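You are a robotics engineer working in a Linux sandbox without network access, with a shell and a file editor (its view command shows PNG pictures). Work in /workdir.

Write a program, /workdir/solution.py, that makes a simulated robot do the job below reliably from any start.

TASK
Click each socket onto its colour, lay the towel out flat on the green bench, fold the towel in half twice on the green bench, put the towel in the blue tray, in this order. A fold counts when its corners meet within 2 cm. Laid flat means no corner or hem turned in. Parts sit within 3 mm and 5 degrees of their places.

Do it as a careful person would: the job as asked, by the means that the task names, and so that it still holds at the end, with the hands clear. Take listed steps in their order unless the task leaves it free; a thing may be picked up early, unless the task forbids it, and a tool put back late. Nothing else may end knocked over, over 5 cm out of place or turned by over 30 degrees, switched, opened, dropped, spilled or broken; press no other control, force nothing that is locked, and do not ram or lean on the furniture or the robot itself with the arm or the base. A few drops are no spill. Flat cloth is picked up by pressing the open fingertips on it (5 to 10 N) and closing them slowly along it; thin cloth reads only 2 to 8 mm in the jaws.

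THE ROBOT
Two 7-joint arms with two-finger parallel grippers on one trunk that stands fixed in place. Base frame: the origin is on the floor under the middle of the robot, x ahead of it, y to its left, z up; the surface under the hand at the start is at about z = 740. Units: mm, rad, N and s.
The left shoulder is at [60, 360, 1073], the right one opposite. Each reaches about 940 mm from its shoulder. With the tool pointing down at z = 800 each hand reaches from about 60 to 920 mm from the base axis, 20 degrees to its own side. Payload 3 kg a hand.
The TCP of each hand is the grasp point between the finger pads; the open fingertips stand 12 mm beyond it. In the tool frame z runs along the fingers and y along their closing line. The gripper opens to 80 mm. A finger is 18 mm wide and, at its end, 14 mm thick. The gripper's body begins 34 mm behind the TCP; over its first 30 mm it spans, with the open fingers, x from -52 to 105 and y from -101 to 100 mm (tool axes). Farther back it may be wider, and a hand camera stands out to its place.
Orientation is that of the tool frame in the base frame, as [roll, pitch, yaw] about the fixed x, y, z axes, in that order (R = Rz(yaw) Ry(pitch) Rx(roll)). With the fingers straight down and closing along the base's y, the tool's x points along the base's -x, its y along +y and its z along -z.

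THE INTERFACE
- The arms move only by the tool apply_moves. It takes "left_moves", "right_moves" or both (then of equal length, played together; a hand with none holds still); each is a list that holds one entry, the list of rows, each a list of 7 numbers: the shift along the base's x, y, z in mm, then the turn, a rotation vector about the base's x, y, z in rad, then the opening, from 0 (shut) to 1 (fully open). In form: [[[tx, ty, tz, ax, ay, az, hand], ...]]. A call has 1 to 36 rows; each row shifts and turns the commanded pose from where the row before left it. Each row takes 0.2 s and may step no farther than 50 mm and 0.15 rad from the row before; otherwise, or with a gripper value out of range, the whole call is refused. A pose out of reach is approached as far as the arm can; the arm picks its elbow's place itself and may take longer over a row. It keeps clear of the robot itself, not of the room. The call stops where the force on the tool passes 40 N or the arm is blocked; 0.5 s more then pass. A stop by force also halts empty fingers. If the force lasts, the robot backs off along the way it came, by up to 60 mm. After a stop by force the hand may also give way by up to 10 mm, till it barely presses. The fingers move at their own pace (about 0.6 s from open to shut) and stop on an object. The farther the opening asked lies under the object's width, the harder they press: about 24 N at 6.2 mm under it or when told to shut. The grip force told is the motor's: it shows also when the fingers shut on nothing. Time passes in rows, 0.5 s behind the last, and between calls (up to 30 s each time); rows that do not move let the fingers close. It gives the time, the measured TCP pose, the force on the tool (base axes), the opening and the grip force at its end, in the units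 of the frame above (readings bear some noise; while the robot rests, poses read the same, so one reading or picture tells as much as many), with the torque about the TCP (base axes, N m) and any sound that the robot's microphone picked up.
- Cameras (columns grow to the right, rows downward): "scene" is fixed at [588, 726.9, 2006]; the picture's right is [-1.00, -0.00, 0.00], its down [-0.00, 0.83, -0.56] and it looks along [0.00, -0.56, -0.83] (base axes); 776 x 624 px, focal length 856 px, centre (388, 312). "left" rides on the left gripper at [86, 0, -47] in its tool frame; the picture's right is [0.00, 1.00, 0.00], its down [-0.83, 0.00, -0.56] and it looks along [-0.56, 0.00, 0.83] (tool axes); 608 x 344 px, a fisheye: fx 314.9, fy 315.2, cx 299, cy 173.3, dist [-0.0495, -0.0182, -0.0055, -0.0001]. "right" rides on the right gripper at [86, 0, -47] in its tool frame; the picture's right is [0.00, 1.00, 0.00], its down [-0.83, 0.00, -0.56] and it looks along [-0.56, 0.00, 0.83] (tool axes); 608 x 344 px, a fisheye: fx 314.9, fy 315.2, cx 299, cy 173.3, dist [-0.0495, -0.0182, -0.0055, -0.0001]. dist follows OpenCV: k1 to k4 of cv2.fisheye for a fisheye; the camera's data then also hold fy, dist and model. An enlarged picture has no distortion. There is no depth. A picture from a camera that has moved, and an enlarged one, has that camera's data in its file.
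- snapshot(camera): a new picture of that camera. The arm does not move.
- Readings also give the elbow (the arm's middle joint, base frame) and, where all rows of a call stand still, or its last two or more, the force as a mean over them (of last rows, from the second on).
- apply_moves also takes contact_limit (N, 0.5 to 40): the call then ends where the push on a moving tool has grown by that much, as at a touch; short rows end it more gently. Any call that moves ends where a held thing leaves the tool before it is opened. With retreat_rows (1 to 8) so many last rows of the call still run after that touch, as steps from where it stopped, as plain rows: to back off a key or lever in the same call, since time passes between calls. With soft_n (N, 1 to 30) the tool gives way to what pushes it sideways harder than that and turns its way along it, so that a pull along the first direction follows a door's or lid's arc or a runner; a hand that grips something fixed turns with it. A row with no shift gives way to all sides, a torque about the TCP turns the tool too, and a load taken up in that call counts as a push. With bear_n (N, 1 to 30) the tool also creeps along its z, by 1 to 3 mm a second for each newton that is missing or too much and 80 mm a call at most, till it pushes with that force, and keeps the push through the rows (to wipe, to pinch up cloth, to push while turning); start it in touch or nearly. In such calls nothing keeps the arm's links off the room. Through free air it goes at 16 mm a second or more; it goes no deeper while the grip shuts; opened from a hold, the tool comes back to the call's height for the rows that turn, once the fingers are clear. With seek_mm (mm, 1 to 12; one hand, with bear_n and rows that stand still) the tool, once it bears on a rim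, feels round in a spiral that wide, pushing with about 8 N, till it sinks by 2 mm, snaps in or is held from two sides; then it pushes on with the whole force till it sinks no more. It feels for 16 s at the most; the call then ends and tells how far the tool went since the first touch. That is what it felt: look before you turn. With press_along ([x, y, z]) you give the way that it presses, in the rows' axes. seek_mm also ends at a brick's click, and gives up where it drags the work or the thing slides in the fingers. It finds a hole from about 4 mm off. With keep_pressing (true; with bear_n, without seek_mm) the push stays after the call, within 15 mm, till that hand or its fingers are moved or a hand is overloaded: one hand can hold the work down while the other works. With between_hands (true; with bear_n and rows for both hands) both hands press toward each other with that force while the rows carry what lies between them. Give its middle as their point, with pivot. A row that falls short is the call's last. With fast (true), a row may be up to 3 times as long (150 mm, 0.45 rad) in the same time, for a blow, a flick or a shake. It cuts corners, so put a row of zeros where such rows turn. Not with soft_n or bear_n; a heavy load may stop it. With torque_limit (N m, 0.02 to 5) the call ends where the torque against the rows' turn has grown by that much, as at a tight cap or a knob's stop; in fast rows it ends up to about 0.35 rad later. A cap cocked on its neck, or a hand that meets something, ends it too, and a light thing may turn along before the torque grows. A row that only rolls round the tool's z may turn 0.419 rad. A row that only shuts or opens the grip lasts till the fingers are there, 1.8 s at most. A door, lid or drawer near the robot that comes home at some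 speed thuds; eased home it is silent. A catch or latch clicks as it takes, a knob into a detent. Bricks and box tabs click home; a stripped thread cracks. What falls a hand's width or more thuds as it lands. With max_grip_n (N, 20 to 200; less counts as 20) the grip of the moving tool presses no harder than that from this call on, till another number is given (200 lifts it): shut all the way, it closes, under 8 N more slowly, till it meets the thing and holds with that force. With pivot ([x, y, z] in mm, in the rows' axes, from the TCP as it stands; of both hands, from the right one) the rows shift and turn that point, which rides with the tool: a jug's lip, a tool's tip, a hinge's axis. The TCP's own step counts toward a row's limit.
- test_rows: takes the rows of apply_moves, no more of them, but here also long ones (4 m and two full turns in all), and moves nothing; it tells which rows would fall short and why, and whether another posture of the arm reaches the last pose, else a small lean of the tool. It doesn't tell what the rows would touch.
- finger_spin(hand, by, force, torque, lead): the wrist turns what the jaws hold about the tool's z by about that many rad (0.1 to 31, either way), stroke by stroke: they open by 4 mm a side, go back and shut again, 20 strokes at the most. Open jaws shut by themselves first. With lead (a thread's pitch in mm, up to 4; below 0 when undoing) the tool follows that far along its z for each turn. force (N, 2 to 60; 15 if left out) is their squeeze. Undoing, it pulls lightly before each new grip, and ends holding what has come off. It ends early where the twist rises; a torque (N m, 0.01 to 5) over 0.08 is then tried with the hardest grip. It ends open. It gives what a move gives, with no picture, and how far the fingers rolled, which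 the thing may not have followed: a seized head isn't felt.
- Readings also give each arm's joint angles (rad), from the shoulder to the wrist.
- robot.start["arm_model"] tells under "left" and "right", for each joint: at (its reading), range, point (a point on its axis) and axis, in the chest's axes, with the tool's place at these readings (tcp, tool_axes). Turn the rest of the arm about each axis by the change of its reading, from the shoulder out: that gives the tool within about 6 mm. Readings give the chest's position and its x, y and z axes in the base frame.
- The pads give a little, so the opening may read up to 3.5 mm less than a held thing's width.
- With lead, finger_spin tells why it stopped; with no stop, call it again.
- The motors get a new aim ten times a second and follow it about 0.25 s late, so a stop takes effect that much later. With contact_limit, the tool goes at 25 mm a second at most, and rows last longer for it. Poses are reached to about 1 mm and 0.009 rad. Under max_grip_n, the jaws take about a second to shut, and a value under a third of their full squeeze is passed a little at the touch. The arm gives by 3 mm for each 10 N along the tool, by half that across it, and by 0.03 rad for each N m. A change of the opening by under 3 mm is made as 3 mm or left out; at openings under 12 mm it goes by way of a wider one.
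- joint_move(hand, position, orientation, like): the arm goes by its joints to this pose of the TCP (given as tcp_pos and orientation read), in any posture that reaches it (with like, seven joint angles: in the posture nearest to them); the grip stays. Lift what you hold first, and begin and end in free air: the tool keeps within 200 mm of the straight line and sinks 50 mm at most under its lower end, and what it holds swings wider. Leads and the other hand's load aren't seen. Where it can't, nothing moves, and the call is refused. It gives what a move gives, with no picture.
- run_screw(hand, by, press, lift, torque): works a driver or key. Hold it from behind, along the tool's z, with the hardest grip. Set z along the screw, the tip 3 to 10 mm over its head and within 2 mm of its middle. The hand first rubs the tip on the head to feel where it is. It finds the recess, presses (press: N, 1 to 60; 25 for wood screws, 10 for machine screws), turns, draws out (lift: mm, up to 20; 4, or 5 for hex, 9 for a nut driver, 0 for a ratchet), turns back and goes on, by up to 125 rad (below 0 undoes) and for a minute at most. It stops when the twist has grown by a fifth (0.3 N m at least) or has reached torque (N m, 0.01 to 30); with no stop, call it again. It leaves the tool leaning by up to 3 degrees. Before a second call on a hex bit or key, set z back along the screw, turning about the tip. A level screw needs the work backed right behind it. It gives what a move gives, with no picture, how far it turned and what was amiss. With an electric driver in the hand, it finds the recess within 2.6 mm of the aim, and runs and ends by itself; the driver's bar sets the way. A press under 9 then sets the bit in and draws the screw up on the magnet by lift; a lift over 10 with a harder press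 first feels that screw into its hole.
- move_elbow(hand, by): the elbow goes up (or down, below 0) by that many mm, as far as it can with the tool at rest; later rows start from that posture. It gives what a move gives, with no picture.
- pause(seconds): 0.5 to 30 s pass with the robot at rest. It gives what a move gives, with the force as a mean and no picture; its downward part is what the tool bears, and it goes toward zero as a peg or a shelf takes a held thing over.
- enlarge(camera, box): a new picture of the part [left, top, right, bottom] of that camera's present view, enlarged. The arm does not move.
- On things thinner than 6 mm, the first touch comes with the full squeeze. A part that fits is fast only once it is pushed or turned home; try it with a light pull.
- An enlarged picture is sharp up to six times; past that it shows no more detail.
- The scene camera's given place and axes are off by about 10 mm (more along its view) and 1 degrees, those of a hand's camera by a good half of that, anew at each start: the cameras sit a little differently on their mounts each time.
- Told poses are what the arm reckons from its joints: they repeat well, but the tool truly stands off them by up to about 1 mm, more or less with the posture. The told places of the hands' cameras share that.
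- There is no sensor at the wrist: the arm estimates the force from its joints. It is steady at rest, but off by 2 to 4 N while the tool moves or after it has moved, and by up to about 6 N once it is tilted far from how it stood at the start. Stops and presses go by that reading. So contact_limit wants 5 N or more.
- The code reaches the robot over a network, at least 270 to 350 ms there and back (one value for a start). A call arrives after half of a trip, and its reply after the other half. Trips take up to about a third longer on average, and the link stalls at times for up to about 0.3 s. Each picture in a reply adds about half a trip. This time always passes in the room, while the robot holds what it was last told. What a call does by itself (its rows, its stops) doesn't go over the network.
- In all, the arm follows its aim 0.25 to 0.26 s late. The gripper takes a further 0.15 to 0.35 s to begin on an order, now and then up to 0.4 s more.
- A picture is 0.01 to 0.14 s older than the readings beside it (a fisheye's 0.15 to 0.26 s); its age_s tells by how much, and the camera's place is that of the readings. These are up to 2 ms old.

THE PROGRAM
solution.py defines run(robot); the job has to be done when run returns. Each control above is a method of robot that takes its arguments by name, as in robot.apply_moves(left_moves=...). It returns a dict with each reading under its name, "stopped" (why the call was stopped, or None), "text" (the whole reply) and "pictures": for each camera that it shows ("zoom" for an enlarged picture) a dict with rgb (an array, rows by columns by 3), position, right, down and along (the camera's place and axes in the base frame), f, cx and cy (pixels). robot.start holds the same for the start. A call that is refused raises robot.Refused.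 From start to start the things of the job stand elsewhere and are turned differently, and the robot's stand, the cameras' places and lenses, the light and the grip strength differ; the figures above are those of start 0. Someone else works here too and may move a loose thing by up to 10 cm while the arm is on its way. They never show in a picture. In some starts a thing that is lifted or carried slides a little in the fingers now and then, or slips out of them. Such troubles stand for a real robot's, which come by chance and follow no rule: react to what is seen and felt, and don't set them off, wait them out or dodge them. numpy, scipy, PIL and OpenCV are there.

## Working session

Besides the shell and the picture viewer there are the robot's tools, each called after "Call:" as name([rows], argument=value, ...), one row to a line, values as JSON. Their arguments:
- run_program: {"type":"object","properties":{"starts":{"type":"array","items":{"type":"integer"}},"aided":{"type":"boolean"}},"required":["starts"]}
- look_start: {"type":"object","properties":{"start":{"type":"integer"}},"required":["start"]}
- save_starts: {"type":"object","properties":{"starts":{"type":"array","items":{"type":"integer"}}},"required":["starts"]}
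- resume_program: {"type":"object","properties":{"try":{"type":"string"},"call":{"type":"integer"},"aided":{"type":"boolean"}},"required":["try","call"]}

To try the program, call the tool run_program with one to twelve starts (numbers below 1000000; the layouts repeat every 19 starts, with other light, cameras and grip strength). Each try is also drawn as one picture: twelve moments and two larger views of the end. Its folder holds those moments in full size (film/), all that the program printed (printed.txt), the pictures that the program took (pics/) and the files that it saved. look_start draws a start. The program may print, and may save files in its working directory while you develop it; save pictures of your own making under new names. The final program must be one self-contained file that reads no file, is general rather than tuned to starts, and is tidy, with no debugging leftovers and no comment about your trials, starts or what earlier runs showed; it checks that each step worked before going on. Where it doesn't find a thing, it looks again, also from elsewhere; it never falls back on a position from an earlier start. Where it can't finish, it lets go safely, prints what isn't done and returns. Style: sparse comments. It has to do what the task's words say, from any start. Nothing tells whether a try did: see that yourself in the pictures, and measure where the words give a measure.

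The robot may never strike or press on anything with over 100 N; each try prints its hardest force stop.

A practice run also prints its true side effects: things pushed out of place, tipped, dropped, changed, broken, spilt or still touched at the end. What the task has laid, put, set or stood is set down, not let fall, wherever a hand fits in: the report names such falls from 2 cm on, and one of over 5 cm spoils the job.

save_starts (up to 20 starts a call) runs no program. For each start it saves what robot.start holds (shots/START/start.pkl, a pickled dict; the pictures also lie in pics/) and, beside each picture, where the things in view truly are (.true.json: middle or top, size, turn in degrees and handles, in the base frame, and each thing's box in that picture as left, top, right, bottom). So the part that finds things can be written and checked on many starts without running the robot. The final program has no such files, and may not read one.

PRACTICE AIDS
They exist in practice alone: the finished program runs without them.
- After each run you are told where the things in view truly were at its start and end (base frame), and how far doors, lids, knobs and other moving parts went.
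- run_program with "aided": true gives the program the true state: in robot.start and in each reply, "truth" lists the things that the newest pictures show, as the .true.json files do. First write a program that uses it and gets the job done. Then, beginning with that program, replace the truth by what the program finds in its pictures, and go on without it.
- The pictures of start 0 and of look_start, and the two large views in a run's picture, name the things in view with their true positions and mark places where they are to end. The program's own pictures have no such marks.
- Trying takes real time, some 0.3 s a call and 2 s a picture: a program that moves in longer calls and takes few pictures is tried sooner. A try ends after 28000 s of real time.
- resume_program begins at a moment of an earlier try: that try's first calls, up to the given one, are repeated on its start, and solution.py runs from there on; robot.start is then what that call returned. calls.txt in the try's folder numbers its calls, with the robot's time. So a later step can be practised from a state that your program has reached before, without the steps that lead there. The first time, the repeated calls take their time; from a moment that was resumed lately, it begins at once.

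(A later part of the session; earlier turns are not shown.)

```bash
cd /workdir; cat src/80_towel_job.py
```

```text
# ---------------------------------------------------------------- spreading and folding the towel

TOUCH = BENCH + 14
HOVER = BENCH + 75
HANG = BENCH + 385
FOLD_HANG = BENCH + 205
HELD, HELD_DOUBLE, HELD_FOURFOLD = 0.8, 3.3, 6.0
PINCH, WIDE_PINCH, SCOOP = 42, 52, 66
INSET, TENT = 15, 64
ROUNDS, ATTEMPTS = 30, 8
FIRST_LAY, SECOND_LAY = way(np.radians(235)), way(np.radians(-50))


def arc_course(centre, lay):
    """Points and headings along which a hanging fold is laid down round a centre."""
    start = centre - 121 * lay
    return [(at(start, FOLD_HANG), heading(lay))] + [
        (at(start + 196 * lay * np.sin(t) ** 1.18, TOUCH + 13 + 157 * max(np.cos(t), 0) ** 1.18), heading(lay))
        for t in np.linspace(0, np.pi / 2, 11)]


def edge_course(start, lay):
    """The same for a fold that is first drawn in over the bench's edge, which keeps its ends from turning under."""
    low, turn = BENCH + 140, heading(lay)
    bend = [start + [115, 0] + 126 * np.array([np.sin(abs(a)), np.sign(a) * (1 - np.cos(a))]) for a in np.linspace(0, turn, 6)]
    return ([(at(start, FOLD_HANG), 0), (at(start, low), 0)]
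            + [(at(xy, low - 15 * t), t * turn) for xy, t in zip(bend, np.linspace(0, 1, 6))]
            + [(at(bend[-1] + 150 * lay, TOUCH + 13), turn)])


def lay_path(end, ahead, height=HANG):
    """The way along which the hanging towel is drawn down, so that its hem trails and it has no slack."""
    knee = at(end - 315 * ahead, height - 50)
    return [at(end - 425 * ahead, height), *np.linspace(knee, at(end, TOUCH + 13), 6)]


def ease(station):
    return {hand: eased(hand, *pose) for hand, pose in station.items()}


class TowelJob:
    """A station is a dict of (position, axes) for the hands at work."""

    def __init__(self, arms, rail, board):
        self.arms, self.tray = arms, Tray(arms)
        self.left_out = [rail.outline(10), board.outline(10)]
        self.left_limit = np.r_[rail.outline(), board.outline()][:, 1].min()
        sockets = [Socket(c, rail.seat(c), rail.up).hull(2) for c in range(8)]
        self.fixtures = np.concatenate(sockets + [np.linspace(rail.hull()[:4], rail.hull()[4:], 40).reshape(-1, 3),
                                                  board.rim(BOARD)])
        self.near_edge = 315.0
        self.slack = 0.0
        self.tried = []
        self.chance = np.random.default_rng(0)

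    @property
    def middle(self):
        return np.array([max(self.near_edge + 212, 540), self.left_limit - 262])

    def run(self):
        self.make_room()
        for attempt in range(ATTEMPTS):
            self.slack = max(attempt - 2, 0)
            try:
                return self.put_in_tray(self.fold_again(self.fold_once(self.lay_flat(afresh=attempt > 0))))
            except Trouble as trouble:
                note("TROUBLE", trouble)
                self.let_go()
                if attempt == ATTEMPTS - 1:
                    raise

    # -- looking

    def make_room(self):
        """Measures the bench, and slides the tray aside and square to it."""
        views = self.views_round(self.middle, 480)
        grid = Grid([100, self.left_limit - 480], [700, self.left_limit - 30], 2.0)
        maps = [view.flatten(grid, BENCH) for view in views]
        top = np.all([(np.maximum(bench_likeness(rgb), cloth_evidence(rgb)) > 0.4) | (free < 0.9) for rgb, free in maps], axis=0)
        self.near_edge = grid.xy[np.cumsum(top.mean(1) - 0.35).argmin(), 0, 0] + 2
        self.left_out.append(Rectangle((self.near_edge - 495, 0), 0, (500, 1500)).outline())
        note("bench", self.near_edge, self.left_limit)
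        self.clear_tray((520, self.left_limit - 520))

    def clear_tray(self, xy):
        self.arms.park("left")
        self.tray.find(xy)
        place = self.tray.place
        shift = np.array([self.middle[0] + 20, min(self.left_limit - 645, place.middle[1])]) - place.middle
        if abs(shift[0]) > 60 or shift[1] < -15 or abs(place.angle) > 0.15:
            self.tray.slide(shift, -place.angle)

    def views_round(self, middle, radius):
        arms, views = self.arms, []
        for far in HANDS:
            goals = {}
            for hand in HANDS:
                p, axes = arms.viewpoint(hand, at(middle, BENCH), -SIDE[hand] * (2.36 if hand == far else 0.9), 0, 500)
                goals[hand] = [(at(arms.tcp(hand), max(arms.tcp(hand)[2], BENCH + 120)),), (p, axes, 80)]
            arms.move(goals)
            views += [arms.look(hand, at(middle, BENCH), radius) for hand in HANDS]
        for hand in HANDS:
            arms.straighten(hand)
        return views

    def survey(self):
        for shift, radius in (((0, 0), 350), ((0, -150), 520), ((60, 150), 520)):
            views = self.views_round(self.middle + shift, radius)
            if self.tray.has_strayed(views, Grid(self.middle - 240, self.middle + 240, 4.0)):
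                note("STRAYED")
                self.clear_tray(self.tray.place.middle)
                views = self.views_round(self.middle + shift, radius)
            towel = Towel(views, self.middle + shift, self.left_out)
            note("STATE", towel.share, truth(self, towel), *([towel.lengths, towel.gaps, towel.astray, towel.curls] if towel.share > 0.05 else []))
            if towel.share > 0.1:
                return towel
        raise Trouble("the towel was not found")

    # -- planning

    def possible(self, *stations, opening=50):
        """Whether the arms can take these stations, clear of each other and of the things about."""
        obstacles = np.r_[self.fixtures, self.tray.place.rim(RIM)] + 8 * UP
        for station in stations:
            for hand, (p, axes) in station.items():
                if (not in_reach(hand, p, axes) or wrist_angle(hand, p, lean_and_yaw(hand, p, axes)[3])[1] > 2.6
                        or p[2] < HOVER and min(clearance(p + 8 * UP, axes, o, obstacles) for o in (0, opening / 2, opening)) < 7):
                    return False
            if len(station) == 2 and arms_apart(station) < (25 if station["left"][0][2] < HOVER else 15):
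                return False
        return True

    def pressing(self, hand, xy, yaw, opening, pitch=0.0):
        """A pose with both fingertips on the cloth, leaning about their line if the arm needs it; or None."""
        poses = ((at(xy, TOUCH + 9 * abs(pitch + lean)), tool(yaw, pitch + lean)) for lean in (0, 0.12, -0.12, 0.25, -0.25))
        return next((pose for pose in poses if self.possible({hand: pose}, opening=opening)), None)

    def within_bounds(self, corners, overhang=0.0):
        rim = np.linspace(corners, np.roll(corners, 1, 0), 12).reshape(-1, 2)
        return (corners[:, 0].min() > self.near_edge + 5 - overhang and corners[:, 1].max() < self.left_limit - 8
                and self.tray.place.outside(rim).min() > 5)

    # -- handling cloth

    def follow(self, *stations, step=45.0, **options):
        return self.arms.move({hand: [station[hand] for station in stations] for hand in stations[0]}, step, **options)

    def holding(self):
        return [hand for hand in HANDS if self.arms.opening[hand] < 1 and self.arms.width(hand) > HELD]

    def carry(self, *stations, step=25.0):
        for _ in range(3):
            stopped = self.follow(*map(ease, stations), step=step)
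            if len(self.holding()) < len(stations[0]):
                raise Trouble("the towel slipped out of the fingers")
            misses = [max(norm(self.arms.tcp(hand) - p) for hand, (p, _) in station.items()) for station in stations]
            if stopped or misses[-1] < 25:
                break
            stations = stations[int(np.argmin(misses)):]
        if stopped or misses[-1] >= 25:
            raise Trouble("a hand did not get through with the towel")

    def hover(self, station, opening):
        """Brings the hands over a station, each from its own side; a hand that is not needed keeps away."""
        arms, goals = self.arms, {}
        for hand in HANDS:
            here, side = arms.tcp(hand), SIDE[hand]
            p, axes = station.get(hand, (at((400, 560 * side), 0), tool()))
            wide = at((p[0], side * max(side * p[1], side * self.middle[1] + 200)), BENCH + (150 if hand in station else 330))
            if len(station) == 1 and hand in station and norm(here[:2] - p[:2]) < 400 and here[2] < BENCH + 200:
                wide = at((here + p) / 2, HOVER + 30)
            goals[hand] = [(at(here, max(here[2], HOVER + 30)),), (*eased(hand, wide, axes), opening),
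                           eased(hand, at(p, HOVER) if hand in station else wide, axes)]
        arms.travel(goals)

    def touch(self, station, opening):
        self.arms.travel({hand: [(p + 12 * UP, axes, opening)] for hand, (p, axes) in station.items()}, step=25)
        self.arms.move({hand: (p + UP,) for hand, (p, _) in station.items()}, step=5, contact_limit=9)

    def withdraw(self, hands):
        arms = self.arms
        apart = 50 * unit(at(arms.tcp("left") - arms.tcp("right"), 0)) * (len(hands) == 2)
        high = {hand: at(arms.tcp(hand), max(arms.tcp(hand)[2], HOVER + 15)) for hand in hands}
        arms.move({hand: [eased(hand, q, arms.pose(hand)[1]) for q in (p, p + SIDE[hand] * apart + 20 * UP)]
                   for hand, p in high.items()}, step=30)

    def pinch(self, station, opening, tries=3, least=HELD):
        """Closes fingertips that touch the cloth; a hand that gets too little tries wider."""
        arms = self.arms
        for more in range(tries):
            wide = opening + 8 * more
            if more:
                for hand in set(station) & set(self.holding()):
                    arms.grip([hand], np.arange(12, opening - 8, 8))
                arms.move({hand: [(at(p, TOUCH + 20),), (None, None, wide), ()] for hand, (p, _) in station.items()})
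                self.touch(station, wide)
            arms.grip(station, [wide, *np.arange(wide, 0, -8), 0, 0, 0], bear_n=7 + more)
            self.tighten(station)
            note("pinched", [arms.width(hand) for hand in station])
            station = {hand: pose for hand, pose in station.items() if arms.width(hand) <= least}
            if not station:
                return
        raise Trouble("the fingers missed the towel")

    def tighten(self, hands):
        """Fingers that close slowly on cloth may stop before they press; those are shut anew."""
        for openings, limit in (([0] * 4, 60), ([13, 0, 0], 200)):
            slack = [hand for hand in hands if self.arms.now[hand + "_grip_force"] < 12]
            if slack:
                self.arms.grip(slack, openings, max_grip_n=limit)

    def release(self, hands, ahead, stroke=False):
        """Opens the fingers and takes them up, out of the pleat's way; or first strokes a hem that lies back on top."""
        self.arms.grip(hands, [30])
        poses = {hand: self.arms.pose(hand) for hand in hands}
        shifts = [at(40 * ahead, -6)] if stroke else [at(12 * ahead, 12), at(25 * ahead, 45)]
        self.follow(*(ease({hand: (p + shift, axes) for hand, (p, axes) in poses.items()}) for shift in shifts), step=12)
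        self.withdraw(hands)

    def let_go(self):
        """Gets the hands empty and clear after a mishap, laying down what they hold."""
        arms, hands = self.arms, self.holding()
        if len(hands) == 1 and arms.tcp(hands[0])[2] > HOVER:
            try:
                return self.lay_by_one(hands[0])
            except Trouble:
                hands = self.holding()
        if hands:
            inward = max(self.middle[0] - min(arms.tcp(hand)[0] for hand in hands), 0)
            arms.move({hand: [(arms.tcp(hand) + [inward, 0, 30],), (at(arms.tcp(hand) + [inward, 0, 0], HOVER),)] for hand in hands})
            arms.move({hand: (at(arms.tcp(hand), TOUCH + 10),) for hand in hands}, step=5, contact_limit=9)
        arms.grip(HANDS, [40])
        self.withdraw(HANDS)

    # -- laying it flat

    def lay_flat(self, afresh=False):
        sweeps, shares, curl_allowed = 0, [0.0] * 2 * afresh, 14.0
        for _ in range(ROUNDS):
            towel = self.survey()
            shares.append(towel.share)
            square = towel.is_oblong(0, TOWEL + 2, TOWEL + 2, 13, 70) and towel.astray.max() < 12 and not afresh
            square = square and self.within_bounds(towel.corners) and np.abs(towel.middle - self.middle).max() < 40
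            flaps = np.flatnonzero(towel.gaps > (14 if sweeps else 11))
            afresh = False
            try:
                if square and not len(flaps):
                    # The far right corner ends at the bottom, where the other layers hold it down.
                    if (np.roll(towel.curls, -towel.facing([-1, 0])) - [0, 0, 7, 0]).max() < curl_allowed:
                        return towel
                    curl_allowed += 3
                if square and len(flaps) and sweeps < 2:
                    sweeps += 1
                    for k in flaps:
                        self.sweep(towel, k)
                elif towel.outline[:, 0].min() < self.near_edge + 12:
                    self.drag(towel, np.array([80.0, 0]))
                else:
                    tangled = len(shares) > 2 and max(shares[-3:]) < 0.6
                    sweeps, shares = 0, [] if tangled else shares
                    self.spread(towel, tangled)
            except Trouble as trouble:
                note("TROUBLE", trouble)
                self.let_go()
        raise Trouble("the towel would not lie flat")

    def abreast(self, x, z, span, axes):
        return {hand: (np.array([x, self.middle[1] + SIDE[hand] * span / 2, z]), axes[hand]) for hand in HANDS}

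    def hem_grasps(self, hand, tip, run):
        """Poses that scoop up the hem beside a tip, each with the way out; a pinch would crease a corner for good."""
        xy, out = tip.beside(run)
        poses = (self.pressing(hand, xy - INSET * out, heading(out) + turn, PINCH + 8) for turn in (np.pi / 2, -np.pi / 2))
        return [(*pose, out) for pose in poses if pose]

    def plan_spread(self, towel, tips, beside):
        """How to take two tips, one to a hand: the stations from the pinch till it hangs, and the way along x that its top faces away from."""
        line = tips["left"].xy - tips["right"].xy
        lay = 1 if (towel.middle - tips["right"].xy) @ across(line) > 0 else -1
        plans = []
        for grasps in product(*(self.hem_grasps(hand, tip, -lay * SIDE[hand] * beside) for hand, tip in tips.items())):
            middle, half = (grasps[0][0] + grasps[1][0]) / 2, (grasps[0][0] - grasps[1][0]) / 2
            swing, shrink = wrap(np.pi / 2 - heading(half)), max(norm(half) - 12, 105) / norm(half) - 1
            stations, strains = [{} for _ in range(7)], []
            for hand, (p, axes, out) in zip(HANDS, grasps):
                yaw = lean_and_yaw(hand, p, axes)[3]
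                turn = swing + np.clip(wrap(heading([lay, 0]) - heading(out) - swing), -1.2, 1.2)
                final, strain = wrist_angle(hand, self.middle + [0, 150 * SIDE[hand]], yaw + turn)
< truncated lines 291-297 >
...max(strains), stations))
        return plans and (min(plans, key=lambda plan: plan[0])[1], lay)

    def spread(self, towel, tangled):
        """Takes the towel by what seem to be neighbouring corners, or else by one tip, and lays it down afresh."""
        tips = towel.tips()
        in_vain = [xy for share, xy in self.tried[-10:] if abs(share - towel.share) < 0.04]
        worth = {tip: np.sqrt(tip.crisp) + 0.15 * self.chance.random() - 0.35 * sum(norm(tip.xy - xy) < 50 for xy in in_vain)
                 for tip in tips}

        def merit(pair):
            line = pair[0].xy - pair[1].xy
            length = norm(line)
            return worth[pair[0]] + worth[pair[1]] + (length / 350 if length < TOWEL + 18 else 0) + 0.15 * line[1] / length

        pairs = [pair for pair in permutations(tips, 2) if norm(pair[0].xy - pair[1].xy) > 170 and (pair[0].xy - pair[1].xy)[1] > -90]
        pairs = sorted(pairs, key=merit, reverse=True)[:0 if tangled else 6]
        nearly_flat = towel.share > 0.85 and towel.is_oblong(0, TOWEL, TOWEL, 60, 60)
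        if nearly_flat and (towel.share > 0.96 or len(in_vain) < 4):
            near = towel.facing([-1, 0])
            pairs.insert(0, (towel.corner_tip(near), towel.corner_tip(near + 1)))
        for pair in pairs:
            plan = self.plan_spread(towel, dict(zip(HANDS, pair)), 70 if nearly_flat else 42)
            if plan:
                note("## spread", plan[1], [(t.xy, t.crisp, label(self, t)) for t in pair])
                self.tried += [(towel.share, tip.xy) for tip in pair]
                return self.lay_by_two(*plan)
        for tip in sorted(tips, key=worth.get, reverse=True):
            for hand, run in product(sorted(HANDS, key=lambda h: -SIDE[h] * tip.xy[1]), (42, -42)):
                for p, axes, _ in self.hem_grasps(hand, tip, run):
                    note("## by one", hand, tip.xy, tip.crisp, label(self, tip))
                    self.tried.append((towel.share, tip.xy))
                    self.hover({hand: (p, axes)}, PINCH)
                    self.touch({hand: (p, axes)}, PINCH)
                    self.pinch({hand: (p, axes)}, PINCH)
                    return self.lay_by_one(hand)
        self.drag(towel, self.middle - towel.middle)

    def lay_by_two(self, stations, lay):
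        """Lifts the towel by two places, pulls it taut and draws it onto the bench.

        If it seems to hang by one hem, it is drawn in over the bench's edge, which keeps the other from turning under.
        """
        arms = self.arms
        self.hover(stations[0], PINCH)
        self.touch(stations[0], PINCH)
        self.pinch(stations[0], PINCH, tries=2)
        self.carry({hand: (p + 30 * UP, axes) for hand, (p, axes) in stations[0].items()}, *stations[1:], step=40)
        axes = {hand: pose[1] for hand, pose in stations[-1].items()}
        taut = self.follow(self.abreast(self.middle[0], HANG, 400, axes), step=4, contact_limit=5)
        span = norm(arms.tcp("left") - arms.tcp("right")) - (12 if taut else 0)
        note("taut", span, [arms.width(hand) for hand in HANDS])
        ahead = np.array([1.0 if span < 335 else lay, 0])
        if span < 335:
            start, end = self.near_edge - 32, self.middle[0] + 170
            path = [(start, HANG), *np.linspace((start, HANG - 100), (end, TOUCH + 13), 7)]
        else:
            path = [p[::2] for p in lay_path(self.middle + 165 * ahead, ahead)]
        self.carry(*(self.abreast(x, z, span, axes) for x, z in path))
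        self.release(HANDS, ahead, stroke=ahead[0] != lay)

    def lay_by_one(self, hand):
        arms = self.arms
        arms.park(other_hand(hand))
        for ahead in map(way, SIDE[hand] * np.radians([127, 145, 165, 20])):
            down = [{hand: (p, tool())} for p in lay_path(self.middle + 235 * ahead, ahead, HANG + 70)]
            if self.possible(*map(ease, down)):
                break
        here, axes = arms.pose(hand)
        self.carry({hand: (at(here, max(here[2], BENCH + 300)), tool(lean_and_yaw(hand, here, axes)[3]))}, *down, step=35)
        self.release([hand], ahead)

    def drag(self, towel, shift):
        """Presses on the towel, well forward on the line that its rear end is to follow, and slides it."""
        ahead = unit(shift)
        rear = towel.outline[towel.outline @ ahead < (towel.outline @ ahead).min() + 10].mean(0)
        spots = towel.grid.xy[cv2.erode(np.uint8(towel.mask), disc(14)) > 0][::97]
        for xy in spots[np.argsort(2 * np.abs((spots - rear) @ across(ahead)) - np.minimum((spots - rear) @ ahead, 300))]:
            for hand, turn in product(sorted(HANDS, key=lambda h: -SIDE[h] * xy[1]), (0, np.pi)):
                end = self.pressing(hand, xy + shift, heading(shift) + turn, 30)
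                station = end and {hand: (at(xy, end[0][2]), end[1])}
                if end and self.possible(station, opening=30):
                    note("## drag", hand, xy, shift)
                    self.hover(station, 30)
                    self.touch(station, 30)
                    count = int(norm(shift) / 10) + 1
                    self.arms.play({hand: [[*share * shift, 0, 0, 0, 0, 30 / 80] for share in [0, 0] + [1 / count] * count]}, bear_n=5)
                    return self.withdraw([hand])
        raise Trouble("the towel is out of reach")

    def sweep(self, towel, k):
        """Strokes a corner outward with one hand while the other holds the towel down."""
        arms, corner = self.arms, towel.corners[k]
        out = unit(towel.normals[k] + towel.normals[k - 1])
        for hand, turn, aside in product(sorted(HANDS, key=lambda h: -SIDE[h] * out[1]), (0, np.pi), (0, 1, 2)):
            other = other_hand(hand)
            start, end = (self.pressing(hand, corner - inside * out, heading(out) + turn, 10) for inside in (2 * towel.gaps[k] + 25, 8))
            spot = towel.middle - 40 * out + [0, 60 * aside * SIDE[other]]
            anchor = self.pressing(other, spot, 0, 10)
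            if start and end and anchor and self.possible({hand: (start[0], end[1]), other: anchor}, {hand: end, other: anchor}, opening=10):
                break
        else:
            return
        note("## sweep", hand, corner, towel.gaps[k])
        station = {hand: (at(start[0], end[0][2]), end[1]), other: anchor}
        self.hover(station, 0)
        self.touch(station, 0)
        arms.grip([other], [0] * 3, bear_n=10, keep_pressing=True)
        arms.grip([hand], [0] * 2, bear_n=3)
        z = arms.tcp(hand)[2] + 2
        arms.move({hand: [(at(arms.tcp(hand), z),), (at(end[0], z),)]}, step=6)
        arms.grip([hand], [0] * 6, bear_n=8)
        self.withdraw(HANDS)

    # -- folding

    def fold_stations(self, station, facing, course):
        """The stations that lift the cloth by its middle line, so that the halves hang together, and take it along a course.

        The half that looks toward facing comes to lie beneath, with the fold ahead.
        """
        if None in station.values():
            raise Trouble("the towel lies out of reach")
        middle = sum(p for p, _ in station.values())[:2] / 2
        course = [(p, wrap(angle - heading(facing))) for p, angle in course]
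        swing = [(at(middle + t * (course[0][0][:2] - middle), FOLD_HANG), t * course[0][1]) for t in np.linspace(0, 1, 8)]
        stations = [{hand: (point + rot(turn * UP) @ at(p[:2] - middle + 2 * unit(p[:2] - middle), 0), rot(turn * UP) @ axes)
                     for hand, (p, axes) in station.items()} for point, turn in swing + course[1:]]
        if not self.possible(station, *map(ease, stations[::2] + stations[-1:])):
            raise Trouble("the towel lies where it cannot be folded")
        return stations

    def reach_unmoved(self, towel, station, opening):
        """Brings the hands over a station; tells whether the towel still lies there as it did."""
        self.hover(station, opening)
        if all(towel.still_at(self.arms.look(hand, at(p, CLOTH), 60), p[:2]) for hand, (p, _) in station.items()):
            return True
        note("MOVED")
        self.withdraw(station)
        return False

    def on_hem(self, hand, towel, side, inside, lean=0.0):
        """A pose that pinches a pleat square to a side, at its middle."""
        out = towel.normals[side % 4]
        return self.pressing(hand, towel.on_side(side) - inside * out, heading(-out), 60, -lean)

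    def fold_once(self, towel):
        for _ in range(3):
            near = towel.facing([-1, 0])
            station = {hand: self.on_hem(hand, towel, near - SIDE[hand], 11) for hand in HANDS}
            centre = np.array([max(self.near_edge + 222, 490), self.left_limit - 240])
            stations = self.fold_stations(station, towel.normals[near], arc_course(centre, FIRST_LAY))
            note("## fold 1")
            if self.reach_unmoved(towel, station, WIDE_PINCH):
                self.touch(station, WIDE_PINCH)
                self.pinch(station, WIDE_PINCH)
                self.carry(*stations[:8])
                self.carry(*stations[8:], step=20)
                self.release(HANDS, FIRST_LAY)
                strip = self.survey()
                if not strip.is_oblong(strip.facing(FIRST_LAY), TOWEL + 1, TOWEL / 2, 13, 13):
                    raise Trouble("the first fold is not neat")
                return strip
            towel = self.survey()
        raise Trouble("the towel does not lie still")

    def take_both_layers(self, station, out):
        """Lifts the strip's spine till both open hems arch up together, then closes on the arch clear of the bench."""
        arms, spine, hem = self.arms, {"right": station["right"]}, station["left"][0]
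        self.touch(spine, WIDE_PINCH + 4)
        self.pinch(spine, WIDE_PINCH + 4, least=HELD_DOUBLE)
        p, axes = station["right"]
        self.carry({"right": (p + at(11 * out, TENT), rot(at(-0.05 * across(out), 0)) @ axes)}, step=15)
        for above in (6, 2):
            arms.go("left", (at(hem, BENCH + 55), None, 76), (hem + 20 * UP,), (hem + above * UP,), step=15)
            note(arms.look("left", hem, 50).name)
            arms.grip(["left"], [*np.arange(76, 0, -8), 0, 0, 0])
            self.tighten(["left"])
            note("arch", arms.width("left"), TENT, arms.look("left", hem, 50).name)
            if arms.width("left") > HELD_DOUBLE:
                return
            arms.grip(["left"], [40, 76])
        raise Trouble("the fingers missed the lower layer")

    def fold_again(self, strip):
        for _ in range(3):
            spine = strip.facing(FIRST_LAY)
            station = {"left": self.on_hem("left", strip, spine + 2, 14, 0.2), "right": self.on_hem("right", strip, spine, 9, 0.06)}
            course = edge_course(np.array([self.near_edge - 38, self.middle[1] + 137]), SECOND_LAY)
            stations = self.fold_stations(station, strip.normals[(spine + 1) % 4], course)
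            note("## fold 2")
            if self.reach_unmoved(strip, station, WIDE_PINCH):
                self.take_both_layers(station, strip.normals[(spine + 2) % 4])
                self.carry(*stations[:9])
                note("hangs", [self.arms.width(hand) for hand in HANDS], self.arms.look("scene", at(course[1][0], 800), 200).name, truth(self))
                self.carry(*stations[9:], step=20)
                self.release(HANDS, SECOND_LAY)
                return self.survey()
            strip = self.survey()
        raise Trouble("the towel does not lie still")

    # -- into the tray

    def scoop(self, station, out):
        """Takes hold of the fold: the inner finger stays put and pins the layers while the outer one sweeps them up to it."""
        arms = self.arms
        self.touch(station, SCOOP)
        gaps = np.r_[[SCOOP] * 3, np.arange(SCOOP - 4, 8, -4), [0] * 4]
        creep = np.r_[0, 0, -np.diff(np.maximum(gaps, 6))[:-1]] / 2
        arms.play({"right": [[*-c * out, 0, 0, 0, 0, gap / 80] for c, gap in zip(creep, gaps)]}, bear_n=9)
        self.tighten(station)
        note("spine", arms.width("right"), SCOOP, arms.look("scene", at(arms.tcp("right")[:2] - 50 * out, CLOTH), 160).name, truth(self))
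        if arms.width("right") > HELD_FOURFOLD:
            return True
        arms.grip(station, [30])
        self.withdraw(station)
        return False

    def put_in_tray(self, packet):
        arms, tray = self.arms, self.tray
        for _ in range(3):
            if not self.is_neat(packet):
                raise Trouble("the second fold is not neat")
            arms.park("left")
            tray.find(tray.place.middle)
            k = packet.facing(SECOND_LAY)
            out = packet.normals[k]
            axes = rot(at(0.04 * across(out), 0)) @ tool(heading(out) + np.pi / 2)
            station = {"right": (at(packet.on_side(k) - (SCOOP / 2 - 5) * out, TOUCH), axes)}
            note("## tow")
            if self.reach_unmoved(packet, station, SCOOP) and self.scoop(station, out):
                self.tow(out)
                return self.check_in_tray()
            packet = self.survey()
        raise Trouble("the folded towel could not be taken")

    def tow(self, out):
        """Tows the folded towel by its fold over the tray's rim, so that it stays flat."""
        arms, place = self.arms, self.tray.place
        into = min(np.r_[place.axes.T, -place.axes.T], key=lambda axis: axis[1])
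        p = arms.tcp("right")
        tail, stations = p[:2] - 90 * out, []
        for q in [p + 12 * UP] + [at(place.middle + along * into, TOUCH + height)
                                  for along, height in ((-260, 25), (-170, 60), (-70, 60), (20, 40), (44, 14))]:
            for r in np.linspace(p, q, int(norm(q - p) / 20) + 2)[1:]:
                tail = r[:2] + 90 * unit(tail - r[:2])
                stations.append({"right": (r, tool(heading(r[:2] - tail) + np.pi / 2))})
            p = q
        self.carry(*stations)
        arms.grip(["right"], [30])
        arms.rise("right", BENCH + 120)

    def is_neat(self, packet, slack=0.0):
        """Whether the corners meet: a layer that falls short makes another stick out, and a skewed one blunts a corner."""
        slack += self.slack
        return packet.share > 0.2 and packet.is_oblong(0, TOWEL / 2 - 2, TOWEL / 2 - 2, 15 + slack, 12 + slack)

    def check_in_tray(self):
        place = self.tray.place
        packet = Towel([self.tray.overlook(place.middle, yaw, -0.2, 240) for yaw in (0.3, 2.4)], place.middle, z=CLOTH + 5)
        note("IN TRAY", packet.share, truth(self, packet), *([packet.lengths, packet.gaps, packet.astray, place.outside(packet.outline).max()] if packet.share > 0.05 else []))
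        if not self.is_neat(packet, 0) or place.outside(packet.outline).max() > 0:
            raise Trouble("the towel does not lie neatly in the tray")

    def return_tray(self):
        if self.tray.place:
            self.arms.park("left")
            self.tray.find(self.tray.place.middle)
            self.tray.slide(-self.tray.moved, -self.tray.turned)
```

```bash
cd /workdir; sed -n 284,300p src/80_towel_job.py; cat src/70_cloth.py src/75_tray.py src/90_run.py
```

```text
            middle, half = (grasps[0][0] + grasps[1][0]) / 2, (grasps[0][0] - grasps[1][0]) / 2
            swing, shrink = wrap(np.pi / 2 - heading(half)), max(norm(half) - 12, 105) / norm(half) - 1
            stations, strains = [{} for _ in range(7)], []
            for hand, (p, axes, out) in zip(HANDS, grasps):
                yaw = lean_and_yaw(hand, p, axes)[3]
                turn = swing + np.clip(wrap(heading([lay, 0]) - heading(out) - swing), -1.2, 1.2)
                final, strain = wrist_angle(hand, self.middle + [0, 150 * SIDE[hand]], yaw + turn)
                strains.append(strain + abs(final - yaw - turn))
                for station, t in zip(stations, np.linspace(0, 1, 7)):
                    station[hand] = (at(middle + t * (at(self.middle, 0) - middle), TOUCH + (HANG - TOUCH) * np.sqrt(t))
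                                     + SIDE[hand] * (1 + t * shrink) * rot(t * swing * UP) @ half, tool(yaw + t * turn))
                stations[0][hand] = (p, axes)
            if max(strains) < 2.4 and self.possible(stations[0], *map(ease, stations[1:]), opening=PINCH):
                plans.append((max(strains), stations))
        return plans and (min(plans, key=lambda plan: plan[0])[1], lay)

    def spread(self, towel, tangled):
# ---------------------------------------------------------------- seeing the towel

CLOTH = BENCH + 1.5
TOWEL = 372.0


def cloth_evidence(rgb):
    """Positive on the red towel, negative on the green bench and the blue tray."""
    r, g, b = np.moveaxis(rgb, -1, 0)
    red = np.clip((r - np.maximum(g, b)) / (r + g + 12) / 0.08, -1, 1)
    return np.where(red > 0, red * ramp((g - b) / (np.abs(r - b) + 6), 0.45, 0.3), red)


def largest_part(mask):
    outlines = cv2.findContours(np.uint8(mask), cv2.RETR_EXTERNAL, cv2.CHAIN_APPROX_NONE)[0]
    return max(outlines, key=cv2.contourArea)[:, 0] if outlines else np.zeros((1, 2), np.int32)


def even_outline(points):
    """A closed outline, anticlockwise and smoothed, with a point to each mm."""
    points = gaussian_filter1d(points, 1.5, axis=0, mode="wrap")
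    if cv2.contourArea(np.float32(points), True) < 0:
        points = points[::-1]
    points = np.r_[points, points[:1]]
    run = np.r_[0, np.cumsum(np.linalg.norm(np.diff(points, axis=0), axis=1))]
    return np.column_stack([np.interp(np.arange(0, run[-1] + 1e-9), run, points[:, k]) for k in (0, 1)])


class Tip:
    """A place where the towel sticks out; crisp is the chance that it is one of the towel's own corners."""

    def __init__(self, outline, k, crisp):
        self.outline, self.xy, self.crisp = np.roll(outline, -k, 0), outline[k], crisp

    def beside(self, run):
        """The outline's point so far anticlockwise from the tip, and the way out of the towel there."""
        return self.outline[run], -across(unit(self.outline[run + 14] - self.outline[run - 14]))


class Towel:
    """The towel's footprint: what all views agree that it covers."""

    def __init__(self, views, middle, left_out=(), z=CLOTH):
        self.grid = grid = Grid(middle - 400, middle + 400, 1.0)
        self.maps = [view.flatten(grid, z) for view in views]
        self.evidence = np.array([np.where(free > 0.9, cloth_evidence(rgb), 0) for rgb, free in self.maps])
        covered = (self.evidence > 0.5).any(0) & ~(self.evidence < 0).any(0)
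        for outline in left_out:
            covered &= ~grid.paint(outline)
        self.outline = even_outline(grid.place(largest_part(cv2.morphologyEx(np.uint8(covered), cv2.MORPH_OPEN, disc(1)))))
        self.mask = grid.paint(self.outline)
        self.share = self.mask.sum() / TOWEL ** 2
        self.middle = grid.xy[self.mask].mean(0)
        if self.share > 0.05:
            self.fit_sides()
            self.measure_lift()

    def measure_lift(self):
        """How far the views differ: along the outline, little at a flat hem; at the corners, as a rough height in mm."""
        disputed = self.grid.xy[(self.evidence > 0.3).any(0) & (self.evidence < -0.3).any(0)]
        self.curls = (np.linalg.norm(self.corners[:, None] - disputed, axis=2) < 35).sum(1) / 40
        along = unit(np.roll(self.outline, -4, 0) - np.roll(self.outline, 4, 0))
        beyond = self.outline[:, None] - across(along.T).T[:, None] * np.arange(0.5, 14)[:, None]
        column, row = np.moveaxis(np.clip(np.round(self.grid.pixel(beyond)).astype(int), 0, len(self.mask) - 1), -1, 0)
        self.lift = np.sort((self.evidence[:, row, column] > 0).sum(2), axis=0)[-2]

    def fit_sides(self):
        """Fits four straight sides; side k runs anticlockwise from corner k to the next."""
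        middle, size, degrees = cv2.minAreaRect(np.float32(self.outline))
        rough = Rectangle(middle, np.radians(degrees), np.array(size) / 2).outline()
        ways = unit(np.roll(rough, -1, 0) - rough)
        self.nearest = np.array([(self.outline - c) @ across(w) for c, w in zip(rough, ways)]).argmin(0)
        lines = []
        for k in range(4):
            points = self.outline[self.nearest == k]
            points = points if len(points) > 20 else np.linspace(rough[k], rough[(k + 1) % 4], 9)
            vx, vy, x, y = cv2.fitLine(np.float32(points), cv2.DIST_L1, 0, 0.01, 0.01).ravel()
            along = np.array([vx, vy]) * np.sign(ways[k] @ [vx, vy])
            lines.append((-across(along), np.array([x, y])) if along @ ways[k] > 0.9 else (-across(ways[k]), rough[k]))
        self.normals = np.array([normal for normal, _ in lines], float)
        offsets = np.array([normal @ point for normal, point in lines])
        self.corners = np.array([np.linalg.solve(self.normals[[k - 1, k]], offsets[[k - 1, k]]) for k in range(4)])
        self.lengths = np.linalg.norm(np.roll(self.corners, -1, 0) - self.corners, axis=1)
        self.gaps = np.linalg.norm(self.corners[:, None] - self.outline, axis=2).min(1)
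        astray = np.abs(self.outline @ self.normals.T - offsets).min(1)
        astray *= np.linalg.norm(self.corners[:, None] - self.outline, axis=2).min(0) > 45
        self.astray = np.array([astray[self.nearest == k].max(initial=0) for k in range(4)])

    def facing(self, direction):
        """The side that looks most nearly this way."""
        return int((self.normals @ direction).argmax())

    def on_side(self, k):
        """The outline's point at the middle of a side."""
        k %= 4
        aim = (self.corners[k] + self.corners[(k + 1) % 4]) / 2
        near = self.outline[np.argsort(np.linalg.norm(self.outline - aim, axis=1))[:25]]
        return aim + self.normals[k] * np.median((near - aim) @ self.normals[k])

    def is_oblong(self, k, length, breadth, slack, gap):
        """Whether it is a clean rectangle whose side k has this length."""
        return (np.abs(np.roll(self.lengths, -k) - [length, breadth] * 2).max() < slack
                and max(self.gaps.max(), self.astray.max()) < gap)

    def corner_tip(self, k):
        return Tip(self.outline, int(np.linalg.norm(self.outline - self.corners[k % 4], axis=1).argmin()), 1.0)

    def tips(self):
        def angles(reach):
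            ahead, behind = (np.roll(self.outline, n, 0) - self.outline for n in (-reach, reach))
            return (np.arctan2(behind[:, 1], behind[:, 0]) - np.arctan2(ahead[:, 1], ahead[:, 0])) % (2 * np.pi)

        close, angle, wide = angles(8), angles(22), angles(45)
        found = []
        for k in np.flatnonzero((angle == minimum_filter1d(angle, 41, mode="wrap")) & (angle < 2.6)):
            lift = max(self.lift.take(k + side * np.arange(6, 41), mode="wrap").mean() for side in (-1, 1))
            odds = 3.8 - 2.8 * max(close[k] - 1.9, 0) - 1.1 * abs(wide[k] - 1.6) - 1.6 * np.log1p(lift)
            found.append(Tip(self.outline, k, 1 / (1 + np.exp(-odds))))
        return found

    def still_at(self, view, xy):
        """Whether a new picture shows the outline round a place as it was."""
        rgb, free = view.flatten(self.grid, CLOTH)
        seen = (free > 0.9) & (np.linalg.norm(self.grid.xy - xy, axis=2) < 50)
        evidence = cloth_evidence(rgb[seen])
        return np.where(self.mask[seen], evidence < -0.3, evidence > 0.3).sum() < 0.1 * seen.sum() + 50


# ---------------------------------------------------------------- the tray

TRAY = np.array([130.0, 130.0])
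RIM = BENCH + 30


class Tray:
    """The tray, which the right hand slides aside for the towel's sake and later back."""

    def __init__(self, arms):
        self.arms = arms
        self.place = None
        self.moved, self.turned = np.zeros(2), 0.0

    def overlook(self, xy, yaw=0.9, pitch=0.4, radius=520):
        arms = self.arms
        p, axes = arms.viewpoint("right", at(xy, BENCH), yaw, pitch, 430)
        arms.move({"right": [(at(arms.tcp("right"), max(arms.tcp("right")[2], BENCH + 150)),), (p, axes, 80)]})
        return arms.look("right", at(xy, BENCH), radius)

    def find(self, xy):
        for shift in ((0, 0), (0, -200), (200, 0), (0, 300)):
            spot = np.array(xy) + shift
            for _ in range(3):
                view = self.overlook(spot)
                grid = Grid(spot - 420, spot + 420, 3.0)
                rgb, free = view.flatten(grid, RIM)
                place, score = grid.find_rectangle((likeness(rgb, 5) - bench_likeness(rgb)) * free, TRAY,
                                                   np.radians(np.arange(-45, 45, 1.0)))
                note("tray", place.middle, place.angle * 57.3, score)
                if score < 0.22:
                    break
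                if norm(place.middle - spot) < 90 and score > 0.35:
                    self.place = place
                    return view
                spot = place.middle
        raise Trouble("the tray was not found")

    def has_strayed(self, views, grid):
        """Whether the pictures show much of the tray's blue away from its place."""
        maps = [view.flatten(grid, BENCH + 5) for view in views]
        blue = sum(likeness(rgb, 5) * free for rgb, free in maps) / (sum(free for _, free in maps) + 0.3)
        return ((blue > 0.6) & (self.place.outside(grid.xy) > 20)).sum() * grid.cell ** 2 > 3000

    def slide(self, shift, turn):
        """Slides it, then looks how far it went; tries again if that is not near enough."""
        arms = self.arms
        goal = self.moved + shift, self.turned + turn
        for _ in range(4):
            shift, turn, before = goal[0] - self.moved, goal[1] - self.turned, self.place
            if norm(shift) < 15 and abs(turn) < 0.12:
                return
            try:
                held = self.pull(shift, turn)
            except Trouble as trouble:
                note("TROUBLE", trouble)
                held = False
            arms.grip(["right"], [26])
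            arms.rise("right", RIM + 100)
            self.find(before.middle + held * shift)
            arms.straighten("right")
            if held:
                self.moved = self.moved + self.place.middle - before.middle
                self.turned += turn + wrap(4 * (self.place.angle - before.angle - turn)) / 4
        raise Trouble("the tray could not be slid into place")

    def pull(self, shift, turn):
        """Takes the tray by a wall and pulls it along; tells whether the wall was in the fingers."""
        arms, place = self.arms, self.place
        paths = []
        for normal, side in product(np.r_[place.axes.T, -place.axes.T], (1, -1)):
            arm, yaw = at(normal * (TRAY[0] - 2), 0), heading(normal) + side * np.pi / 2
            paths.append([(at(place.middle + t * shift, RIM - 6) + rot(t * t * turn * UP) @ arm, tool(yaw + t * t * turn))
                          for t in np.linspace(0, 1, 6)])
        path = min(paths, key=lambda path: max(abs(skeleton("right", *pose)[1] - 500) / 50
                                               + wrist_angle("right", pose[0], lean_and_yaw("right", *pose)[3])[1] for pose in path))
        p, axes = path[0]
        arms.go("right", (p + 120 * UP, axes, 26), (p + 30 * UP,))
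        if arms.move({"right": (p,)}, step=5, contact_limit=9):
            return False
        arms.grip(["right"], [0] * 3)
        note("wall", arms.width("right"))
        if arms.width("right") < 0.8:
            return False
        arms.move({"right": [(p + UP, axes) for p, axes in path[1:]]}, step=15)
        return True


# ---------------------------------------------------------------- the job

def run(robot):
    arms = Arms(robot)
    sockets = SocketJob(arms)
    try:
        sockets.run()
    except Trouble as trouble:
        print(f"Not done: the sockets ({trouble}) and the towel.")
    else:
        towel = TowelJob(arms, sockets.rail, sockets.board)
        for name, step in (("the towel", towel.run), ("putting the tray back", towel.return_tray)):
            try:
                step()
            except Trouble as trouble:
                print(f"Not done: {name} ({trouble}).")
    arms.park(*HANDS)
```

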